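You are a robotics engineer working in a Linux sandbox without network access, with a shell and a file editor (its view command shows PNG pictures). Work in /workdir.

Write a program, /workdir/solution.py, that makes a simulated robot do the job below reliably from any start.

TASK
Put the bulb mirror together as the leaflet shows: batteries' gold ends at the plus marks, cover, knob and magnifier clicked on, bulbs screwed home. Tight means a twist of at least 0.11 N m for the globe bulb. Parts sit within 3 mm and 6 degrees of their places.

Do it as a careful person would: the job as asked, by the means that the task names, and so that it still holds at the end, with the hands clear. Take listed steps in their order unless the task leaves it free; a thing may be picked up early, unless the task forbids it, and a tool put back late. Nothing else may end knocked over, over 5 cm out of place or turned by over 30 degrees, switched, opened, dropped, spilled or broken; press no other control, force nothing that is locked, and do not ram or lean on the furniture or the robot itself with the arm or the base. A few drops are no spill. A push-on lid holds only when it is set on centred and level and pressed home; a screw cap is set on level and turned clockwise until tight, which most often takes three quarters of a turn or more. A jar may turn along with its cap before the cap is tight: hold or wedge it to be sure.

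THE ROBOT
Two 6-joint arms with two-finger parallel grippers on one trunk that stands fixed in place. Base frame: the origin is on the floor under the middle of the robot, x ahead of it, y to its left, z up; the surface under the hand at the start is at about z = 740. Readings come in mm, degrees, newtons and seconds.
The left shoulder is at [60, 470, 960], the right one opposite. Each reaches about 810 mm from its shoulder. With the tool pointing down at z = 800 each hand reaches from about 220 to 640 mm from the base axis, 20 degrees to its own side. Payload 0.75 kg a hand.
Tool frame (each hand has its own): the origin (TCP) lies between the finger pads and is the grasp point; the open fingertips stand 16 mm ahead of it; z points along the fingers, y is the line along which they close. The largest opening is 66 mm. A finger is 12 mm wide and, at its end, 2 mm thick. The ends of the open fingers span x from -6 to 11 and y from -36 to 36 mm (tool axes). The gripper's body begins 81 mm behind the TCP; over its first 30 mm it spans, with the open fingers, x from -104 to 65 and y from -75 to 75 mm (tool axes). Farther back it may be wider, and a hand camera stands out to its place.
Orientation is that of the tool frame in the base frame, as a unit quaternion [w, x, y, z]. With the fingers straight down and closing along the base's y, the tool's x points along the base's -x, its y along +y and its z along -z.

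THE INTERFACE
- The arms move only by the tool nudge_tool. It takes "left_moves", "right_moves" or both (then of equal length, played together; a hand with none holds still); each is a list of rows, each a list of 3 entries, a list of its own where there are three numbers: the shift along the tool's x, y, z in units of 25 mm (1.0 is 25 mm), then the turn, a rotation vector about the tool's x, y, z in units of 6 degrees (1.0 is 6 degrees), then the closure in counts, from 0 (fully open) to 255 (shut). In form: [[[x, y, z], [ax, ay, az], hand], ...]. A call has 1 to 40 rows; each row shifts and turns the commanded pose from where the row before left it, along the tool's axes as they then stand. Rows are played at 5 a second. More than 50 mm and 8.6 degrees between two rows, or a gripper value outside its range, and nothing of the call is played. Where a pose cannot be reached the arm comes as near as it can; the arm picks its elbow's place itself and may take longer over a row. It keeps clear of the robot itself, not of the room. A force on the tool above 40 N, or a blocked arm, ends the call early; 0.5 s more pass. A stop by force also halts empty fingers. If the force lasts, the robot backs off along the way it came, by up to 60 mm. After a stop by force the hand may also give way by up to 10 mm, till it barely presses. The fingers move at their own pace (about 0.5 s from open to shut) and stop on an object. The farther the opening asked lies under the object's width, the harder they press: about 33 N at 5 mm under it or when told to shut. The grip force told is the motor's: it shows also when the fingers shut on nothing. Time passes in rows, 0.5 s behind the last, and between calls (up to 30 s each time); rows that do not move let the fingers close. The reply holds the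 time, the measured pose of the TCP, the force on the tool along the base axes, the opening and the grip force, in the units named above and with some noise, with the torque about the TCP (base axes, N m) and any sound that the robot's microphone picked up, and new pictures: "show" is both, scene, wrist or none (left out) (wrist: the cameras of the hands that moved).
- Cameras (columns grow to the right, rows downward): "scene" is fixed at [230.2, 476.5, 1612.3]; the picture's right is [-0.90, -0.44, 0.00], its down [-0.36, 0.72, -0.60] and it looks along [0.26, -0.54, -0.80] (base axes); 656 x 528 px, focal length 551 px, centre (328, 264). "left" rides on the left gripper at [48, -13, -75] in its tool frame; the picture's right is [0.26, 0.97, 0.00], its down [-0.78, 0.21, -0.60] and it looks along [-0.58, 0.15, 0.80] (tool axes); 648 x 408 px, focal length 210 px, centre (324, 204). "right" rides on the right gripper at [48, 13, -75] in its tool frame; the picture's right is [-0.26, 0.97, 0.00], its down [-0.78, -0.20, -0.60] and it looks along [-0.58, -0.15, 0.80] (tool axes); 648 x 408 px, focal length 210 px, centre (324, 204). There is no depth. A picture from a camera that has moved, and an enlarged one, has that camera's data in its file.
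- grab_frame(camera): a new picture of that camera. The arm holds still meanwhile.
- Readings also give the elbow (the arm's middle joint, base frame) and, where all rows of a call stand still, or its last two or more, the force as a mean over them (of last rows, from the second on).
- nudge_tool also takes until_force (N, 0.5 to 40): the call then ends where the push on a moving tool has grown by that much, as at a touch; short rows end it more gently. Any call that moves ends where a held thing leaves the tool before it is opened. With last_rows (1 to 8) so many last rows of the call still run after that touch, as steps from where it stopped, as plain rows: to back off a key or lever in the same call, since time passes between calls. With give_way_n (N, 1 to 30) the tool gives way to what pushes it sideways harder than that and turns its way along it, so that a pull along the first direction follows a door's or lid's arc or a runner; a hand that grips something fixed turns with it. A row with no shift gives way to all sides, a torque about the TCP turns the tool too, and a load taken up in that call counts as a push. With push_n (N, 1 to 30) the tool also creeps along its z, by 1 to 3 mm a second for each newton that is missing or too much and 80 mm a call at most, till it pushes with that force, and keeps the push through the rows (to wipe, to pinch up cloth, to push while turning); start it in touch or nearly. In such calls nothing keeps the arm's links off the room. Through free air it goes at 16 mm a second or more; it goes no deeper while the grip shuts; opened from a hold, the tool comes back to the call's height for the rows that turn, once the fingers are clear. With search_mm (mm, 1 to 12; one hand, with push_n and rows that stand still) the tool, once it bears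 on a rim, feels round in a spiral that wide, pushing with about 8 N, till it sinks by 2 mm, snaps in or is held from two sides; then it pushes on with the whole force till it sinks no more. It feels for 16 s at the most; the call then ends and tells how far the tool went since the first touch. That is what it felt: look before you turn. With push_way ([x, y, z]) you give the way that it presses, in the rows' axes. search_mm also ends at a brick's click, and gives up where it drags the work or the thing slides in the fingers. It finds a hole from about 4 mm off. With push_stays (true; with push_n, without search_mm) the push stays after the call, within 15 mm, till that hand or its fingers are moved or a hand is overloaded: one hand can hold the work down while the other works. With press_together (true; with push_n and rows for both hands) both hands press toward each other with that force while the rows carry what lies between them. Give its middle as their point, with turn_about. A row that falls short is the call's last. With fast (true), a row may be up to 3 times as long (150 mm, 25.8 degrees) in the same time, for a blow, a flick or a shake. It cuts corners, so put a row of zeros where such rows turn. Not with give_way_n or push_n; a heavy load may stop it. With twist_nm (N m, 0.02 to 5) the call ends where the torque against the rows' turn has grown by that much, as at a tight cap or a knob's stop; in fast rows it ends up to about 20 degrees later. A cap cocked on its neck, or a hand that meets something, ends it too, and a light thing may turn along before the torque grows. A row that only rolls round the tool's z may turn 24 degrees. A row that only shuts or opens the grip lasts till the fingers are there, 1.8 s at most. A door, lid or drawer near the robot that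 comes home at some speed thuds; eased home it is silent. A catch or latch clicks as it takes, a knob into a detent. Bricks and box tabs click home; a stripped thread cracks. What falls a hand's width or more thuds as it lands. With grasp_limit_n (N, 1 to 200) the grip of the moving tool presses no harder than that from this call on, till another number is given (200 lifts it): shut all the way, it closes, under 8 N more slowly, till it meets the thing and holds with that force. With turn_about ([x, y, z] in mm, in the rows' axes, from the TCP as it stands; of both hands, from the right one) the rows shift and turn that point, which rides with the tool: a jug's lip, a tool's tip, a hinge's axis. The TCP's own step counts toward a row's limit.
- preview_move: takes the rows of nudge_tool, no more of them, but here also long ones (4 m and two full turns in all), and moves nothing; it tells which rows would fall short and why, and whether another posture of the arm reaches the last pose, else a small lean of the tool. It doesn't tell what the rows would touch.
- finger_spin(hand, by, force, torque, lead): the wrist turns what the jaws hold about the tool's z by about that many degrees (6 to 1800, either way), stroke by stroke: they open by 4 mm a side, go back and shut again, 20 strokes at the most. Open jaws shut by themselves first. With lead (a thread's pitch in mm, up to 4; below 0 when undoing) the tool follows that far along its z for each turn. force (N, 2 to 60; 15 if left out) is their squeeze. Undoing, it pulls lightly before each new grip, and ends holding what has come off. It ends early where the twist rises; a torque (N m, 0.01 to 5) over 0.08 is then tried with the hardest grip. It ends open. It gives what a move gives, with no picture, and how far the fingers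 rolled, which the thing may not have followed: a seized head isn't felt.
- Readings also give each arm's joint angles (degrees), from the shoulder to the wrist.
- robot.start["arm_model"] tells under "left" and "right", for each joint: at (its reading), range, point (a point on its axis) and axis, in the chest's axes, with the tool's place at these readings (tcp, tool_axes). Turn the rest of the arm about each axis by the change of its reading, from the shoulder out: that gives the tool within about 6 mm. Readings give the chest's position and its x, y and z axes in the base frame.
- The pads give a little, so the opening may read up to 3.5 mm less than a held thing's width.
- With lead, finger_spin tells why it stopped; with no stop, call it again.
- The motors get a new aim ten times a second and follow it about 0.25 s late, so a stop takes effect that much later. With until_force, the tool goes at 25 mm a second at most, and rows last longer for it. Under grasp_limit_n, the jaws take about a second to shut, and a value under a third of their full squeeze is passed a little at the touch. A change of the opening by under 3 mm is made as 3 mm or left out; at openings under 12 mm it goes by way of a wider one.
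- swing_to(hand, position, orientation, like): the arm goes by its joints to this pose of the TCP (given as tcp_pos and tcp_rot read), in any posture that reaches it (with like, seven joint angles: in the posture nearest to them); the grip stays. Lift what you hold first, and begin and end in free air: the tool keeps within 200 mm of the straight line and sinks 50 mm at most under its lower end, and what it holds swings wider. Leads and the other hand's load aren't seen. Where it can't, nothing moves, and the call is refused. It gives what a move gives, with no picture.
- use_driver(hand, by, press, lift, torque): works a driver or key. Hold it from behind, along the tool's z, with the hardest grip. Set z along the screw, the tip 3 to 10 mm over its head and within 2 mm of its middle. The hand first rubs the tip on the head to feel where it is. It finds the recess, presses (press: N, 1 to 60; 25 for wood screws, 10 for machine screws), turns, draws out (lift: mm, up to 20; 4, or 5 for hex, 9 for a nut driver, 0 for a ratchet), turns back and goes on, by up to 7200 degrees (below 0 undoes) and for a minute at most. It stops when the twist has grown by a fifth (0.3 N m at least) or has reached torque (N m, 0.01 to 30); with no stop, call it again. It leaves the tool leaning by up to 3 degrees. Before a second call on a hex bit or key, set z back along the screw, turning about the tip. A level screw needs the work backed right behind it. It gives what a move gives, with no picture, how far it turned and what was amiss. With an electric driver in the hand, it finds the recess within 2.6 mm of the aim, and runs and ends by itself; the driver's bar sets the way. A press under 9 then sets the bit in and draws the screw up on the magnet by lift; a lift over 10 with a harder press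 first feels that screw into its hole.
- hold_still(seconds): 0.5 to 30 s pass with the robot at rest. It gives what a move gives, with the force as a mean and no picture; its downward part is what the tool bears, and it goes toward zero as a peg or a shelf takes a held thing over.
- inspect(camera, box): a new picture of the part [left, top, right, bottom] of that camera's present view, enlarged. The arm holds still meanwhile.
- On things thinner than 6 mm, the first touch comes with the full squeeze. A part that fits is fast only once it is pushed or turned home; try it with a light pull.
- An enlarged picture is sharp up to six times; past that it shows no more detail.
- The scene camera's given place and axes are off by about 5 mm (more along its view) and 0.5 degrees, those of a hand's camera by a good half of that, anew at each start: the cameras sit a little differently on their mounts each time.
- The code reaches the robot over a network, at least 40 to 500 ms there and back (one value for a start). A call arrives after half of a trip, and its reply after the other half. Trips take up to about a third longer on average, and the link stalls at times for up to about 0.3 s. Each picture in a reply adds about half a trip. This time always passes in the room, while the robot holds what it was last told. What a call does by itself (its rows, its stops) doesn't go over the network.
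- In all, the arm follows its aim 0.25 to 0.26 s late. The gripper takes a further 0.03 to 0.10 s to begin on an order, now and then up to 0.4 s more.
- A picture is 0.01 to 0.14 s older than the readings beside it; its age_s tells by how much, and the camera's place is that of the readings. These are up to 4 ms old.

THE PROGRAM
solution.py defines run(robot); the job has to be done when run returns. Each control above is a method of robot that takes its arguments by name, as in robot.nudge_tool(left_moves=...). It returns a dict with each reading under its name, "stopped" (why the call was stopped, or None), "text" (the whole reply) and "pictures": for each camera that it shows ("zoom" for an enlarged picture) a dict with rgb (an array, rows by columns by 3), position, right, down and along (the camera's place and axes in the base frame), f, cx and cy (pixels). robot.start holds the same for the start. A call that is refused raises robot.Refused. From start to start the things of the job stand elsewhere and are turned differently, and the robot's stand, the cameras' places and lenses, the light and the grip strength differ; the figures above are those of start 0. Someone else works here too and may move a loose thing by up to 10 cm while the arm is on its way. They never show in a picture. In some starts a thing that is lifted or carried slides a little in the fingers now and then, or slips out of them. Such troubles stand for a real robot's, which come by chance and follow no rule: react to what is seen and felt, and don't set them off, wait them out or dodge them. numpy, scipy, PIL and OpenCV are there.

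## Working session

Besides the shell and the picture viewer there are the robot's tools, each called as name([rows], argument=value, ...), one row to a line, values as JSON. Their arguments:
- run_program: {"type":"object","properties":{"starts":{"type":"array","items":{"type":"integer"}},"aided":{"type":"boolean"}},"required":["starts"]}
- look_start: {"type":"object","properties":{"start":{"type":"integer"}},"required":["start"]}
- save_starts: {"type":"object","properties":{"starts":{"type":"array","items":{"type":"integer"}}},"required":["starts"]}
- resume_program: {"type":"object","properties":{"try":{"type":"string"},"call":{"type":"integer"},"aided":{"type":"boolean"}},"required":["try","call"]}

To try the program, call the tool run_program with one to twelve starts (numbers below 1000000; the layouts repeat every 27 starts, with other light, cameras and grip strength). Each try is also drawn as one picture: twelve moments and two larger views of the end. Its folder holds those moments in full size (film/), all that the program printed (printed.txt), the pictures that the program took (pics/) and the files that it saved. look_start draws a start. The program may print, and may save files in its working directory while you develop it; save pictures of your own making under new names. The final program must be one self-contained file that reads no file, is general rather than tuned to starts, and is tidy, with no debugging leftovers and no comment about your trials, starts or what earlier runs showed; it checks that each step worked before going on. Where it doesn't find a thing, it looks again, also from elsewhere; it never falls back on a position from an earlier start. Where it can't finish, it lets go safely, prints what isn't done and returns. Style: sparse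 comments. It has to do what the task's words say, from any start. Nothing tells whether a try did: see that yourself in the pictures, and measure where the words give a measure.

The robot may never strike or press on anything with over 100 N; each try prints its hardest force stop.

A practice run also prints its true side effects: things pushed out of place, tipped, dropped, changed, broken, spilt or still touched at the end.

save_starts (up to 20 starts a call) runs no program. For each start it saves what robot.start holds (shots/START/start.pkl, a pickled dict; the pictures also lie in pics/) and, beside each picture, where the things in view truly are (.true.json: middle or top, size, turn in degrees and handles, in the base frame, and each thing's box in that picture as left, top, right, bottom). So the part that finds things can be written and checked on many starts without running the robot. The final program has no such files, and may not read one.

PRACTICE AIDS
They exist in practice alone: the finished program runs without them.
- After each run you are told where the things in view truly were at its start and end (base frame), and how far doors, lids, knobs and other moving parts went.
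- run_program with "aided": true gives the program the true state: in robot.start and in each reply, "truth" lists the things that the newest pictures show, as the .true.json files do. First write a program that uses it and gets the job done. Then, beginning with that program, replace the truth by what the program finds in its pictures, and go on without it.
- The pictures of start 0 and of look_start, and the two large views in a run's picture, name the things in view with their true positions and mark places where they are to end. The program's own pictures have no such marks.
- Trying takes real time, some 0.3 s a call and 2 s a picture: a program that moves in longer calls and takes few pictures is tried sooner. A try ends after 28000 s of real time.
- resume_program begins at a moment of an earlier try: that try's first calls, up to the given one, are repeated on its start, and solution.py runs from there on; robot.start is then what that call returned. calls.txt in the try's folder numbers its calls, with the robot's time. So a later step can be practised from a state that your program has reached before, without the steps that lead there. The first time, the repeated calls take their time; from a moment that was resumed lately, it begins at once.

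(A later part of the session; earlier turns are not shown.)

View /tmp/a.png

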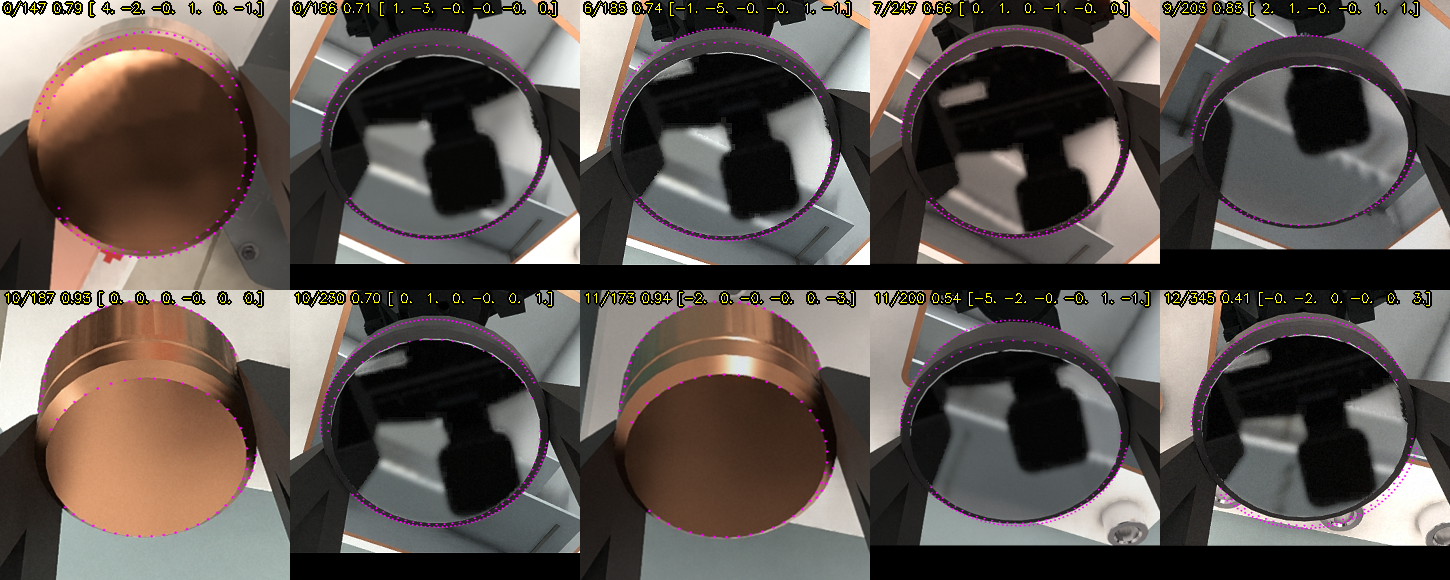

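```bash
cd /workdir && ls -la src && cat build.sh && cat src/h_job.py
```

```text
total 160
drwxr-xr-x 2 agent agent  4096 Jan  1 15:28 .
drwxr-xr-x 8 agent agent  4096 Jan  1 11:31 ..
-rw-r--r-- 1 agent agent  2384 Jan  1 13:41 a_geom.py
-rw-r--r-- 1 agent agent 13587 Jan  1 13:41 b_view.py
-rw-r--r-- 1 agent agent  6444 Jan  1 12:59 c_models.py
-rw-r--r-- 1 agent agent  8509 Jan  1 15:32 c_parts.py
-rw-r--r-- 1 agent agent 11326 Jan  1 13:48 d_arm.py
-rw-r--r-- 1 agent agent  7902 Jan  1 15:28 dev.py
-rw-r--r-- 1 agent agent  8288 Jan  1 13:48 e_rig.py
-rw-r--r-- 1 agent agent  2215 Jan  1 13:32 exp.py
-rw-r--r-- 1 agent agent  8328 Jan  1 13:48 f_bench.py
-rw-r--r-- 1 agent agent 14840 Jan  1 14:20 g_plan.py
-rw-r--r-- 1 agent agent 18056 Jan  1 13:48 h_job.py
-rw-r--r-- 1 agent agent 24913 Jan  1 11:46 state0.py
#!/bin/bash
# usage: build.sh dev ['resume=("018_start0",98), stop=lambda job: ...'] | exp [name] | final
cd /workdir
case $1 in
 exp) cat src/[a-w]_*.py src/dev.py src/${2:-exp}.py > solution.py;;
 dev) (cat src/[a-w]_*.py src/dev.py; printf 'def run(robot):\n    dev_run(robot, %s)\n' "$2") > solution.py;;
 final) cat src/[a-w]_*.py > solution.py;;
esac
python -c "import ast;ast.parse(open('solution.py').read())"


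# ---------------------------------------------------------------- the job

# How high over its seat a part passes clear, and how low it has to come to count as having entered.
CLEAR_AT = {BATTERY: 15, COVER: 20, KNOB: 11, MAGNIFIER: 11, BULB: 12}
ENTERED_AT = {BATTERY: 7, COVER: 6, KNOB: 5, MAGNIFIER: 5, BULB: 4}
THREAD_PITCH, STROKE = 2.8, 300


class Job:
    def __init__(self, robot):
        self.rig = Rig(robot)
        self.arms, self.bench = self.rig.arms, Bench(self.rig)
        self.planner = Planner(self.bench)
        self.parking = {arm: self.rig.parking_place(arm) for arm in self.arms}
        self.mirror_known, self.in_reach_for, self.worker = False, None, self.rig.right

    # moving and looking

    def park(self, arms):
        for arm in arms:
            if norm((self.parking[arm] - arm.frame)[:3, 3]) > 30:
                arm.travel(self.parking[arm], self.bench.relief())

    def move(self, arm, goal, **options):
        self.park([other for other in self.arms if other is not arm])
        self.worker = arm
        return arm.travel(goal, self.bench.relief(), **options)

    def look_from(self, arm, goal):
        return self.rig.look(arm, self.move(arm, goal, rest=2, show="wrist"))

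    def look_at(self, arm, tool, away=80):
        """Looks from a little way back of a tool pose."""
        frames = np.array([shift(0, 0, away * up) @ tool @ shift(0, 0, -away * back)
                           for back, up in ((0.85, 0.2), (0.6, 0.45), (0.3, 0.7), (0, 0.9), (0, 0.55))])
        cost = effort(arm, frames, self.bench.relief(), arm.width)
        return self.look_from(arm, frames[(cost + 0.7 * np.arange(5) - 50 * (np.arange(5) == 4) * (cost.min() >= HOPELESS)).argmin()])

    def find_mirror(self):
        """Looks for the mirror anywhere on the table, from above and then from each hand."""
        rig = self.rig
        self.park(self.arms)
        for arm in (None, *self.arms):
            view = self.look_from(arm, arm.pointing([380, arm.sign * 120, 1030], -EZ)) if arm else rig.overview()
            for guess, _ in sweep(view, mirror_probes(view), MIRROR_TOP, range(0, 360, 10))[:2]:
                rig.expect_mirror(guess, 12)
                close = rig.look(arm) if arm else rig.zoom(None, apply(guess, box((-175, 175), (-140, 140), (0,))))
                close.hide_all(self.bench.fitted_pieces())
                if rig.fit_mirror(close) is not None:
                    self.mirror_known, self.in_reach_for = True, None
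                    return
        raise Trouble("the mirror was not found")

    def sight_mirror(self, view):
        view.hide_all(self.bench.fitted_pieces(), 4)
        for doubt in (1.5, 12):
            self.rig.doubt_mirror(doubt)
            if self.rig.fit_mirror(view) is not None:
                return
        self.mirror_known = False
        raise Trouble("the mirror is not where it was")

    def calibrate(self, arm):
        rig, mounts, good = self.rig, [], 0
        for roll, distance in [(0, 290), (60, 220), (130, 220), (0, 195), (-60, 220), (-130, 220), (-30, 250), (30, 250), (0, 270)]:
            frames, fault = rig.viewpoints(arm, apply(rig.mirror, FRAME_EDGE[0][::4]), distance, roll, 20)
            places = frames[:, :3, 3] - rig.mirror[:3, 3]
            fault += 9 * ((places[:, 0] > 10) | (places[:, 2] < 80))
            reply = self.move(arm, frames[fault.argmin()], rest=2, show="wrist")
            mount, share = mount_by_fingers(arm, rig.hand_view(arm, reply["pictures"][arm.side], masked=False))
            if share > 0.6:
                mounts.append(step_of(inv(arm.given_mount) @ mount))
                arm.mount = arm.given_mount @ moved(np.median(mounts, axis=0))
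            good += rig.fit_mirror(rig.look(arm, reply)) is not None
            if good == 6:
                break
        if good < 3 or not mounts:
            self.mirror_known = False
            raise Trouble(f"the {arm.side} hand's camera could not be calibrated")
        arm.calibrated = True

    def loose(self, kind):
        return [part for part in self.bench.loose if part.kind is kind]

    def survey(self, kind=None):
        """Looks the table over: all of it, or till a part of this kind is found."""
        self.bench.sharpness[:] = 0
        for arm in sorted(self.arms, key=lambda arm: arm is not self.worker):
            arm.grip(OPENING)
            for _ in range(4):
                gain, frame = self.planner.lookout(arm)
                if gain < 0.03 or self.loose(kind):
                    break
                self.bench.observe(self.look_from(arm, frame))
        if not self.loose(kind):
            self.park(self.arms)
            self.bench.observe(self.rig.overview())
        self.bench.chart()

    def search_mirror_top(self):
        for arm in self.arms:
            arm.grip(OPENING)
            frames, fault = self.rig.viewpoints(arm, apply(self.rig.mirror, FRAME_EDGE[0][::4]), 240)
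            view = self.look_from(arm, frames[(fault + 9 * (frames[:, 2, 3] < MIRROR_TOP + 90)).argmin()])
            self.sight_mirror(view)
            self.bench.observe(view, on_mirror=True)

    def close_fit(self, arm, kind, guess, slack, hidden=()):
        """Fits a part in an enlarged picture. Gives the fit and the tool's pose."""
        view = self.rig.zoom(arm, apply(guess, kind.hull + 9 * unit(kind.hull)))
        view.hide_all(hidden)
        fits = [kind.fit([view], guess, slack, start) for start in (guess, kind.seek(view, guess, slack))]
        return max(fits, key=lambda fit: fit.share), view.tool

    def view_load(self, arm, turn, slip):
        """Measures how the part sits in the hand."""
        load = arm.load
        askew = turn if load.kind is BULB else 1.0
        axes = np.kron(np.eye(2), load.pose[:3, :3])
        slack = axes.T @ spread_of([askew, turn, askew, slip, 0.3, slip]) @ axes
        fit, tool = self.close_fit(arm, load.kind, arm.frame @ load.pose, slack)
        if fit.share > 0.5:
            load.pose = inv(tool) @ fit.pose

    # handling

    def grab(self, arm, grasp, width):
        """Comes down round a thing and grips it."""
        opening = arm.width
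        arm.go(shift(0, 0, 5) @ grasp, learn=False)
        if (arm.frame - grasp)[2, 3] < 10:
            arm.settle(grasp, within=1.2, tries=3)
        if (arm.frame - grasp)[2, 3] < 3.5:
            arm.grip(0, grasp_limit_n=200)
            if abs(arm.width - width) < 3.5:
                return
            arm.grip(opening)
        arm.rise(35)
        raise Trouble(f"the {arm.side} hand missed its grip")

    def pull_mirror(self, arm, tools, _):
        """Slides the mirror over the table by one of its empty sockets."""
        tools = inv(self.rig.mirror) @ tools
        before = self.rig.mirror
        arm.grip(gape(KNOB))
        self.sight_mirror(self.look_at(arm, before @ tools[0]))
        if norm((self.rig.mirror - before)[:3, 3]) > 10:
            return
        tools = self.rig.mirror @ tools
        self.move(arm, shift(0, 0, 25) @ tools[0])
        self.grab(arm, tools[0], 24)
        start, path = arm.frame, arm.joints_for(tools[1:])
        drag = 8 * unit((tools[-1] - tools[0])[:3, 3])
        ahead = np.array([min(1, n / 4) * arm.torques(q, (0, 0, 0), drag) / STIFFNESS for n, q in enumerate(path, 1)])
        arm.follow(path, learn=False, ahead=ahead)
        arm.relax()
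        arm.grip(gape(KNOB))
        self.rig.expect_mirror(arm.frame @ inv(start) @ self.rig.mirror, 10)
        self.sight_mirror(self.look_at(arm, arm.frame))

    def fetch(self, step, seat):
        kind, bench = seat.kind, self.bench
        if not self.loose(kind):
            self.survey(kind)
        if not self.loose(kind):
            self.search_mirror_top()
        if not self.loose(kind):
            raise Trouble(f"no {kind.name} was found")
        cost, arm, part, grasp = self.planner.pickup(seat, self.loose(kind), self.arms)
        pull = cost > 11 and bench.wanted(BULB) and self.planner.pull_aside(step, seat, self.loose(kind), cost)
        if pull:
            return self.pull_mirror(*pull)
        if cost >= HOPELESS:
            raise Trouble(f"no {kind.name} can be reached")
        arm.grip(OPENING)
        place = part.place
        bench.observe(self.look_at(arm, grasp), bench.on_mirror(place))
        if part not in bench.loose or part.kind is not kind or norm(part.place - place) > 25:
            return
        try:
            self.pick_up(arm, part, seat)
        except Trouble:
            if part in bench.loose and len(part.failed_grasps) > 2:
                bench.loose.remove(part)
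            raise

    def pick_up(self, arm, part, seat):
        kind, bench = part.kind, self.bench
        others = [apply(other.pose, points) for other in bench.loose if other is not part for points, _ in other.kind.pieces]
        fit, _ = self.close_fit(arm, kind, part.pose, rest_slack(kind, part.pose), others)
        if fit.share < 0.45:
            bench.loose.remove(part)
            raise Trouble(f"the {kind.name} is not where it was")
        part.pose = fit.pose
        cost, _, _, grasp = self.planner.pickup(seat, [part], [arm])
        part.failed_grasps.append(grasp)
        if cost >= HOPELESS:
            raise Trouble(f"the {kind.name} cannot be reached")
        arm.grip(gape(kind))
        view = self.look_from(arm, shift(0, 0, 30) @ grasp)
        if bench.is_gone(part, view):
            bench.loose.remove(part)
            raise Trouble(f"the {kind.name} has been moved")
        self.grab(arm, grasp, kind.width)
        held = inv(grasp) @ upright(part)
        held[[0, 2], 3] = (inv(arm.frame) @ part.pose)[[0, 2], 3]
        bench.loose.remove(part)
        arm.load = Part(kind, held)
        arm.rise(35, rest=2)
        self.view_load(arm, 10 if kind is BULB else 3, 2)

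    def lay_down(self, arm, tool):
        load = arm.load
        self.move(arm, shift(0, 0, 10) @ tool)
        arm.go(tool, pace=4, learn=False)
        arm.let_go(gape(load.kind))
        self.bench.loose.append(Part(load.kind, arm.frame @ load.pose))
        arm.rise(35)

    def insert(self, arm, seat):
        """Sets the held part into its seat, or lays it down to be taken in a better way."""
        kind, load = seat.kind, arm.load

        def plan():
            cost, frames = self.planner.fitting(arm, seat, load.pose[None], self.bench.relief())
            return cost[0] + 3 * len(load.failed_grasps), frames[0]

        cost, goal = plan()
        if cost > 5:
            other, spot = self.planner.laying(arm, seat)
            if other < cost or cost >= HOPELESS:
                return self.lay_down(arm, spot)
        self.sight_mirror(self.look_at(arm, goal, 65))
        self.view_load(arm, 6, 2.5)
        cost, goal = plan()
        if cost >= HOPELESS:
            return
        point = apply(load.pose, BULB_TIP * (kind is BULB))

        def height():
            return (apply(arm.frame, point) - apply(goal, point))[2]

        self.move(arm, shift(0, 0, CLEAR_AT[kind] + 5) @ goal)
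        arm.settle(shift(0, 0, CLEAR_AT[kind]) @ goal, point)
        arm.clicked = False
        arm.go(goal, pace=4, learn=False)
        arm.bear(shift(0, 0, height()) @ goal, point, 2 if kind is BULB else 6)
        if height() > ENTERED_AT[kind] and not arm.clicked:
            arm.nudge(arm.still(3), push_n=5 if kind is BULB else 10, search_mm=5, push_way=(-arm.frame[2, :3]).tolist())
            arm.forget_aim()
        if height() > ENTERED_AT[kind] and not arm.clicked:
            load.failed_grasps.append(goal)
            arm.rise(25)
            raise Trouble(f"{seat.name} did not enter")
        if kind is not BULB and not arm.clicked:
            arm.bear(shift(0, 0, height()) @ goal, point, 12)
        arm.relax()
        arm.let_go(kind.width + 10)
        seat.filled, seat.clicked, seat.tool = True, arm.clicked, inv(self.rig.mirror) @ goal
        seat.arm = arm
        arm.rise(25)

    def inspect_seat(self, arm, seat, tool):
        """How far the part in this seat is off its place. One that is not in it is taken for loose again."""
        arm.grip(OPENING)
        self.sight_mirror(self.look_at(arm, tool, 65))
        kind, place = seat.kind, self.rig.mirror @ seat.pose
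        guess = shift(0, 0, LOOSE_FIT / 2 if kind is BULB else 1) @ place
        fit, _ = self.close_fit(arm, kind, guess, (3, 3, 2, 1.5, 1.5, 4), self.bench.fitted_pieces(but=seat) * (kind is BULB))
        miss = (inv(place) @ fit.pose)[:3, 3]
        if not seat.clicked and (fit.share < 0.4 or norm(miss[:2]) > 5):
            seat.filled = False
            if fit.share >= 0.4:
                self.bench.loose.append(Part(kind, fit.pose))
            raise Trouble(f"{seat.name} is not in its seat")
        return miss

    def press_home(self, seat):
        arm, kind = seat.arm, seat.kind
        if not seat.clicked:
            top = self.rig.mirror @ seat.pose @ shift(0, 0, kind.hull[:, 2].max())
            tool = pose((self.rig.mirror @ seat.tool)[:3, :3], top[:3, 3]) @ shift(-FINGERTIP)
            arm.grip(0)
            self.move(arm, shift(0, 0, 12) @ tool)
            arm.settle(shift(0, 0, 8) @ tool, FINGERTIP, 1.2, 2)
            arm.go(tool, pace=4, learn=False)
            arm.clicked = False
            for force in (8, 14, 19, 24):
                if arm.bear(shift(0, 0, (arm.frame - tool)[2, 3]) @ tool, FINGERTIP, force)["stopped"] or arm.clicked:
                    break
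            seat.clicked = arm.clicked
            arm.rise(25)
        miss = self.inspect_seat(arm, seat, self.rig.mirror @ seat.tool)
        seat.presses += 1
        seat.done = seat.clicked or (seat.presses > 1 and norm(miss) < 2)
        if not seat.done:
            raise Trouble(f"{seat.name} did not click")

    def screw_home(self, seat):
        """Rolls the bulb down with a light grip, stroke by stroke, and tightens it."""
        arm, way = self.planner.screwing(seat)

        def tool(roll, height):
            return arm.pointing(apply(self.rig.mirror @ seat.pose, height * EZ), way, roll) @ shift(0, 0, -9)

        def take(roll, height, force):
            arm.renew_aim()
            if abs(roll - arm.q[5]) > 3:
                arm.roll(roll - arm.q[5])
            arm.settle(tool(roll, height), within=1.5, tries=2)
            arm.grip(0, grasp_limit_n=force)
            if abs(arm.width - BULB.width) > 3.5:
                raise Trouble(f"{seat.name} could not be gripped")

        def tighten():
            # With the closing line in the plane of the tool's lean, the pads add no twist of their own.
            roll = max(range(-140, 111, 10), key=lambda roll: abs(tool(roll + 18, 0)[2, 1]) - abs(roll - arm.q[5]) / 4000)
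            take(roll, 0, 20)
            stop = arm.roll(36, pace=4, rest=3, twist_nm=0.33)["stopped"]
            tight = "torque" in stop if stop else -arm.read("wrist_torque") @ arm.frame[:3, 2] > 0.22
            arm.grip(48)
            return tight

        first = -STROKE / 2
        height = np.clip(self.inspect_seat(arm, seat, tool(-60, LOOSE_FIT))[2], 0, LOOSE_FIT)
        arm.grip(48)
        self.move(arm, tool(first, height + 5))
        for _ in range(8):
            take(first, max(height - 1, 0), 9)
            stop = arm.roll(STROKE, 24 if height > 2.5 else 14, twist_nm=0.07 + 0.1 * norm(way[:2]))["stopped"]
            height -= THREAD_PITCH * (arm.q[5] - first) / 360
            arm.grip(48)
            if (stop or height < -1) and tighten():
                seat.done = self.inspect_seat(arm, seat, tool(np.clip(arm.q[5], -90, 90), 0))[2] < 3.5
                break
        if not seat.done:
            raise Trouble(f"{seat.name} did not screw home")

    # the order of work

    def advance(self, step):
        """Does the next thing that this step needs."""
        if not self.mirror_known:
            return self.find_mirror()
        for arm in self.arms:
            if not arm.calibrated:
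                return self.calibrate(arm)
        if not self.bench.charted:
            return self.survey()
        seat = max((seat for seat in step if not seat.done),
                   key=lambda seat: (seat.filled, self.planner.stretch(self.planner.entry(seat)[:3, 3]).min()))
        if seat.filled:
            return self.screw_home(seat) if seat.kind is BULB else self.press_home(seat)
        if self.worker.load:
            return self.insert(self.worker, seat)
        pull = self.in_reach_for is not step and self.planner.pull_into_reach(step)
        if pull:
            return self.pull_mirror(*pull)
        self.in_reach_for = step
        return self.fetch(step, seat)

    def complete(self, step):
        troubles = 0
        for _ in range(20 + 15 * len(step)):
            if all(seat.done for seat in step) or troubles > 6 + 3 * len(step):
                break
            try:
                self.advance(step)
            except (Trouble, self.rig.robot.Refused) as trouble:
                print(f"{trouble}; trying again")
                troubles += 1
                self.free_hands()
        return all(seat.done for seat in step)

    def free_hands(self):
        for arm in self.arms:
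            if arm.closure == 255 and not arm.load:
                arm.grip(arm.width + 12)

    def withdraw(self):
        for arm in sorted(self.arms, key=lambda arm: arm is not self.worker):
            for _ in range(3):
                try:
                    if arm.load:
                        self.lay_down(arm, self.planner.laying(arm)[1])
                    self.park([arm])
                    break
                except (Trouble, self.rig.robot.Refused) as trouble:
                    print(trouble)

    def work(self):
        for step in self.bench.steps:
            if not self.complete(step):
                break
        self.withdraw()
        left = [seat.name for seat in self.bench.seats if not seat.done]
        print("Not done: " + ", ".join(left) if left else "The bulb mirror is put together.")


def run(robot):
    Job(robot).work()
```

```bash
cd /workdir && cat src/a_geom.py src/d_arm.py
```

```text
"""Assembles the bulb mirror: batteries, cover, knob, magnifier, then the six bulbs."""
import math
import re

import cv2
import numpy as np
from numpy.linalg import inv, norm
from scipy.spatial.transform import Rotation

EX, EY, EZ = np.eye(3)
TABLE = 740.0
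CHANCE = np.random.default_rng(0)


# ---------------------------------------------------------------- geometry (mm, degrees)

def rot(vector):
    vector = np.radians(np.asarray(vector, float))
    size = norm(vector, axis=-1)[..., None, None]
    cross = np.cross(np.eye(3), vector[..., None, :])
    return np.eye(3) + np.sinc(size / math.pi) * cross + np.sinc(size / math.tau) ** 2 / 2 * cross @ cross


def rotvec(matrix):
    return np.degrees(Rotation.from_matrix(matrix[..., :3, :3]).as_rotvec())


def pose(turn=np.eye(3), place=(0, 0, 0)):
    turn, place = np.asarray(turn, float), np.asarray(place, float)
    out = np.zeros(np.broadcast_shapes(turn.shape[:-2], place.shape[:-1]) + (4, 4))
    out[..., :3, :3], out[..., :3, 3], out[..., 3, 3] = turn, place, 1
    return out


def shift(*place):
    return pose(place=place[0] if len(place) == 1 else place)


def moved(step):
    """The pose of a step: three turns, then three shifts."""
    step = np.asarray(step, float)
    return pose(rot(step[..., :3]), step[..., 3:])


def step_of(frame):
    return np.concatenate([rotvec(frame), frame[..., :3, 3]], -1)


def apply(frame, points):
    place = frame[..., None, :3, 3] if frame.ndim > 2 else frame[:3, 3]
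    return np.asarray(points, float) @ frame[..., :3, :3].swapaxes(-1, -2) + place


def slopes_of(function, x, nudge=0.01):
    return np.column_stack([(function(x + d) - function(x - d)) / (2 * nudge) for d in nudge * np.eye(len(x))])


def unit(v):
    v = np.asarray(v, float)
    return v / np.maximum(norm(v, axis=-1, keepdims=True), 1e-9)


def angle(a, b):
    return np.degrees(np.arccos(np.clip((unit(a) * unit(b)).sum(-1), -1, 1)))


def wrap(degrees):
    return (degrees + 180) % 360 - 180


def heading(v):
    return np.degrees(np.arctan2(v[..., 1], v[..., 0]))


def swing(a, b):
    """The least rotation that takes direction a to direction b."""
    return rot(unit(np.cross(a, np.add(b, [1e-7, 2e-7, 0]))) * angle(a, b)[..., None])


def about(axis, degrees):
    return rot(np.multiply.outer(degrees, axis))


def flat(x, y, z, turn):
    return pose(about(EZ, turn), [x, y, z])


# ---------------------------------------------------------------- the arms

UPPER_ARM, FOREARM, HAND = 305.9, 300.0, 199.75
OPENING = 66.0
# How far joint zeros, the shoulder's seat and the tool's seat may be off their readings.
ARM_DOUBT = np.array([1.2, 0.6, 0.7, 3, 1.5, 1.2, 0.3, 0.3, 0.3, 4, 3, 1.5, 0.3, 0.3, 0.3, 0.6, 0.6, 0.8])
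JOINT_PLAY = np.array([0.04, 0.04, 0.06, 0.1, 0.1, 0.1])
FRICTION = np.array([0.15, 1.15, 0.4, 0.15, 0.27, 0.25])
STIFFNESS = np.array([2.3, 4.0, 3.0, 2.3, 2.3, 0.8])
SAG = np.array([0, 1.5, -0.3, 0, 0.03, 0])


class Trouble(Exception):
    pass


def forward(q):
    """Tool pose and elbow, seen from the shoulder, for swivel, shoulder, elbow, twist, bend and roll."""
    swivel = about(EZ, q[..., 0])
    elbow = UPPER_ARM * (swivel @ about(EY, q[..., 1]))[..., 2]
    forearm = swivel @ about(EY, q[..., 1] + 90 - q[..., 2])
    turn = forearm @ about(EX, q[..., 3]) @ about(EY, q[..., 4] + 90) @ about(EZ, q[..., 5])
    return pose(turn, elbow + FOREARM * forearm[..., 0] + HAND * turn[..., 2]), elbow


def backward(frame):
    wrist = frame[..., :3, 3] - HAND * frame[..., :3, 2]
    far = np.clip(norm(wrist, axis=-1), 50, UPPER_ARM + FOREARM - 0.1)
    swivel = heading(wrist)
    elbow = np.degrees(np.arccos((UPPER_ARM ** 2 + FOREARM ** 2 - far ** 2) / (2 * UPPER_ARM * FOREARM)))
    shoulder = angle(wrist, EZ) - np.degrees(np.arccos((UPPER_ARM ** 2 + far ** 2 - FOREARM ** 2) / (2 * UPPER_ARM * far)))
    turn = (about(EZ, swivel) @ about(EY, shoulder + 90 - elbow)).swapaxes(-1, -2) @ frame[..., :3, :3]
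    twist, bend = np.degrees(np.arctan2(turn[..., 1, 2], -turn[..., 2, 2])), angle(turn[..., 2], EX)
    roll = heading(((about(EX, twist) @ about(EY, bend + 90)).swapaxes(-1, -2) @ turn)[..., 0])
    return np.stack([swivel, shoulder, elbow, twist, bend, roll], -1)


def leeway(q):
    """Degrees left before the first joint comes to the end of its useful range."""
    low, high = np.array([-110, -25, 50, -110, 14, -170]), np.array([110, 80, 163, 110, 122, 170])
    return np.minimum(q - low, high - q).min(-1)


def between(a, b, count):
    shares = np.arange(1, count + 1)[:, None] / count
    return pose(a[:3, :3] @ rot(shares * rotvec(inv(a) @ b)), a[:3, 3] + shares * (b - a)[:3, 3])


class Arm:
    """One arm. Poses are true ones in the base frame; joints are as the motors read them."""

    def __init__(self, robot, side):
        self.robot, self.side, self.reading = robot, side, dict(robot.start)
        self.sign = sign = 1 if side == "left" else -1
        self.shoulder = np.add(robot.start["arm_model"][side]["point"][1], robot.start["chest position"]).round()
        self.given_mount = pose([[0.2562 * sign, -0.7757, -0.5768], [0.9666, 0.2053 * sign, 0.1531 * sign],
                                 [0, -0.5968, 0.8024]], (48.2, -12.75 * sign, -74.8))
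        self.mount = self.given_mount
        self.bias = self.read("tcp_pos") - self.shoulder - self.reported(robot.start["pictures"][side])[:3, 3]
        self.errors, self.calibrated = np.zeros(18), False
        self.lead = np.array([-SAG, FRICTION - SAG, -FRICTION - SAG])
        self.closure, self.load, self.clicked = 0, None, False
        self.note(robot.start)
        self.aim, self.aim_known = self.q, False

    def read(self, name):
        return np.array(self.reading[f"{self.side}_{name}"], float)

    def reported(self, picture):
        return shift(-self.shoulder) @ View.given(picture) @ inv(self.given_mount)

    def note(self, reply):
        self.reading.update(reply)
        w, *xyz = self.read("tcp_rot")
        tool = pose(Rotation.from_quat([*xyz, w]).as_matrix(), self.read("tcp_pos") - self.bias - self.shoulder)

        def misfit(q):
            frame, elbow = forward(q)
            return np.r_[step_of(inv(tool) @ frame) * [2, 2, 2, 1, 1, 1], elbow + self.shoulder - self.read("elbow")]

        q = backward(tool)
        for _ in range(2):
            q = q - np.linalg.lstsq(slopes_of(misfit, q), misfit(q), rcond=1e-3)[0]
        self.q, self.width = q, float(self.read("width"))

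    def call(self, control, **arguments):
        reply = getattr(self.robot, control)(**arguments)
        self.note(reply)
        self.clicked |= bool(re.search("heard:.*(snap|click)", reply["text"]))
        if reply["stopped"] or "out of reach" in reply["text"]:
            self.forget_aim()
        if self.load and self.width < self.load.kind.width - 6:
            lost, self.load = self.load, None
            raise Trouble(f"the {lost.kind.name} slipped out of the {self.side} hand")
        return reply

    def nudge(self, rows, **options):
        return self.call("nudge_tool", **{self.side + "_moves": rows}, **options)

    def still(self, count):
        return [[[0, 0, 0], [0, 0, 0], self.closure]] * count

    def frame_at(self, q, errors=None):
        errors = self.errors if errors is None else errors
        return shift(self.shoulder) @ moved(errors[6:12]) @ forward(q + errors[:6])[0] @ moved(errors[12:])

    def joints_for(self, frame):
        seat = shift(self.shoulder) @ moved(self.errors[6:12])
        return backward(inv(seat) @ frame @ inv(moved(self.errors[12:]))) - self.errors[:6]

    @property
    def frame(self):
        return self.frame_at(self.q)

    def pointing(self, place, way, roll=0):
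        """The tool pose at this place whose z points this way, with the wrist at this roll."""
        frame = pose(swing(EZ, way), place)
        return frame @ pose(about(EZ, roll - self.joints_for(frame)[..., 5]))

    def command(self, aims, rest=0, **options):
        """Plays the motors' aims as rows. A stop ends it."""
        rows = []
        for aim in aims:
            for count in range(1, 60):
                frames = forward(np.linspace(self.aim, aim, count + 1))[0]
                steps = step_of(inv(frames[:-1]) @ frames[1:])
                if norm(steps[:, :3], axis=1).max() < 8.4 and norm(steps[:, 3:], axis=1).max() < 48:
                    break
            rows += [[(step[3:] / 25).tolist(), (step[:3] / 6).tolist(), self.closure] for step in steps]
            self.aim = aim
        rows += self.still(rest)
        show = options.pop("show", "none")
        while True:
            part, rows = rows[:40], rows[40:]
            reply = self.nudge(part, show="none" if rows else show, **options)
            if reply["stopped"] or not rows:
                return reply

    def roll(self, degrees, pace=24, rest=0, **options):
        count = math.ceil(abs(degrees) / pace)
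        self.aim = self.aim + [0, 0, 0, 0, 0, degrees]
        return self.nudge([[[0, 0, 0], [0, 0, degrees / count / 6], self.closure]] * count + self.still(rest), **options)

    def forget_aim(self):
        self.aim, self.aim_known = self.q, False

    def renew_aim(self):
        """In free air, makes the commanded pose a known one again."""
        if not self.aim_known:
            frame = forward(self.q - SAG)[0]
            x, y, z, w = Rotation.from_matrix(frame[:3, :3]).as_quat()
            try:
                self.call("swing_to", hand=self.side, position=(frame[:3, 3] + self.shoulder).tolist(), orientation=[w, x, y, z])
            except self.robot.Refused:
                return
            self.aim, self.aim_known = backward(frame), True

    def follow(self, path, learn=True, ahead=0, **options):
        """Follows a path of joint angles, aiming ahead of each joint by what friction holds it back."""
        mark, way, aims, each = self.q, np.zeros(6, int), [], np.arange(6)
        for q in path:
            moves = abs(q - mark) > 0.09
            way, mark = np.where(moves, np.sign(q - mark), way).astype(int), np.where(moves, q, mark)
            aims.append(q + self.lead[way, each])
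        reply = self.command(np.array(aims) + ahead, **options)
        if learn and self.aim_known:
            self.lead[way, each] += abs(way) * np.clip(0.45 * (path[-1] - self.q), -0.3, 0.3)
            usual = np.outer([0, 1, -1], FRICTION) - SAG
            self.lead = np.clip(self.lead, usual - FRICTION - 0.25, usual + FRICTION + 0.25)
        return reply

    def line(self, start, goal, pace):
        step = step_of(inv(start) @ goal)
        frames = between(start, goal, int(max(norm(step[3:]) / pace, norm(step[:3]) / 5)) + 1)
        if norm(step[3:]) > 6:
            frames = np.concatenate([frames[:-1], between([start, *frames][-2], goal, 4)[[1, 2, 3]]])
        return list(self.joints_for(frames))

    def go(self, goal, pace=20, **options):
        return self.follow(self.line(self.frame, goal, pace), **options)

    def rise(self, mm, **options):
        reply = self.go(shift(0, 0, mm) @ self.frame, learn=False, **options)
        self.renew_aim()
        return reply

    def travel(self, goal, relief, **options):
        """Rises clear of what stands in the way, swings over and comes straight down on the goal."""
        if not self.aim_known:
            self.rise(25)
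        start, q = self.frame, self.joints_for(goal)
        count = int(max(abs(q - self.q).max() / 7, norm((goal - start)[:3, 3]) / 32)) + 1
        frames = self.frame_at(np.linspace(self.q, q, count + 1))
        points = hand_skin(self.width)
        if self.load:
            points = np.vstack([points, apply(self.load.pose, self.load.kind.hull[::7])])
        lifts = relief.depths(frames, points, np.maximum(relief.wide, TABLE + 28))[0] + (18 if self.load else 24)
        heights = frames[:, 2, 3] + np.clip(lifts, 0, 200)
        heights = np.minimum(np.maximum.accumulate(heights), np.maximum.accumulate(heights[::-1])[::-1])
        frames[:, 2, 3] = np.maximum.reduce([heights, np.r_[heights[1:], 0], np.r_[0, heights[:-1]]])
        path = self.line(start, frames[0], 25) if frames[0, 2, 3] > start[2, 3] + 1 else []
        path += list(self.joints_for(frames[1:]))
        path += self.line(frames[-1], goal, 20) if frames[-1, 2, 3] > goal[2, 3] + 1 else []
        reply = self.follow(path, learn=False, **options)
        if reply["stopped"]:
            raise Trouble(f"the {self.side} arm was stopped on its way: {reply['stopped']}")
        return reply

    def settle(self, goal, point=(0, 0, 0), within=0.8, tries=5):
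        """Brings a point of the tool to where the goal has it; the height matters less."""
        for _ in range(tries):
            miss = apply(self.frame, point) - apply(goal, point)
            if norm(miss * [1, 1, 0.4]) < within and norm(rotvec(inv(goal) @ self.frame)) < 1.2:
                return
            self.go(goal)

    def torques(self, q, point, force):
        return np.degrees(force @ slopes_of(lambda x: apply(self.frame_at(x), point), q)) / 1000

    def bear(self, frame, point, force, **options):
        """Leans straight down with this force on what is under a point of the tool."""
        q = self.joints_for(frame)
        torque = self.torques(q, point, -force * EZ)
        return self.command([q - SAG + FRICTION * np.tanh(2 * torque) + torque / STIFFNESS], **options)

    def relax(self):
        self.follow([self.q], learn=False)

    def grip(self, opening, **options):
        self.closure = int(round(255 * (1 - np.clip(opening, 0, OPENING) / OPENING)))
        return self.nudge(self.still(1), **options)

    def let_go(self, opening):
        self.load = None
        self.grip(opening)
```

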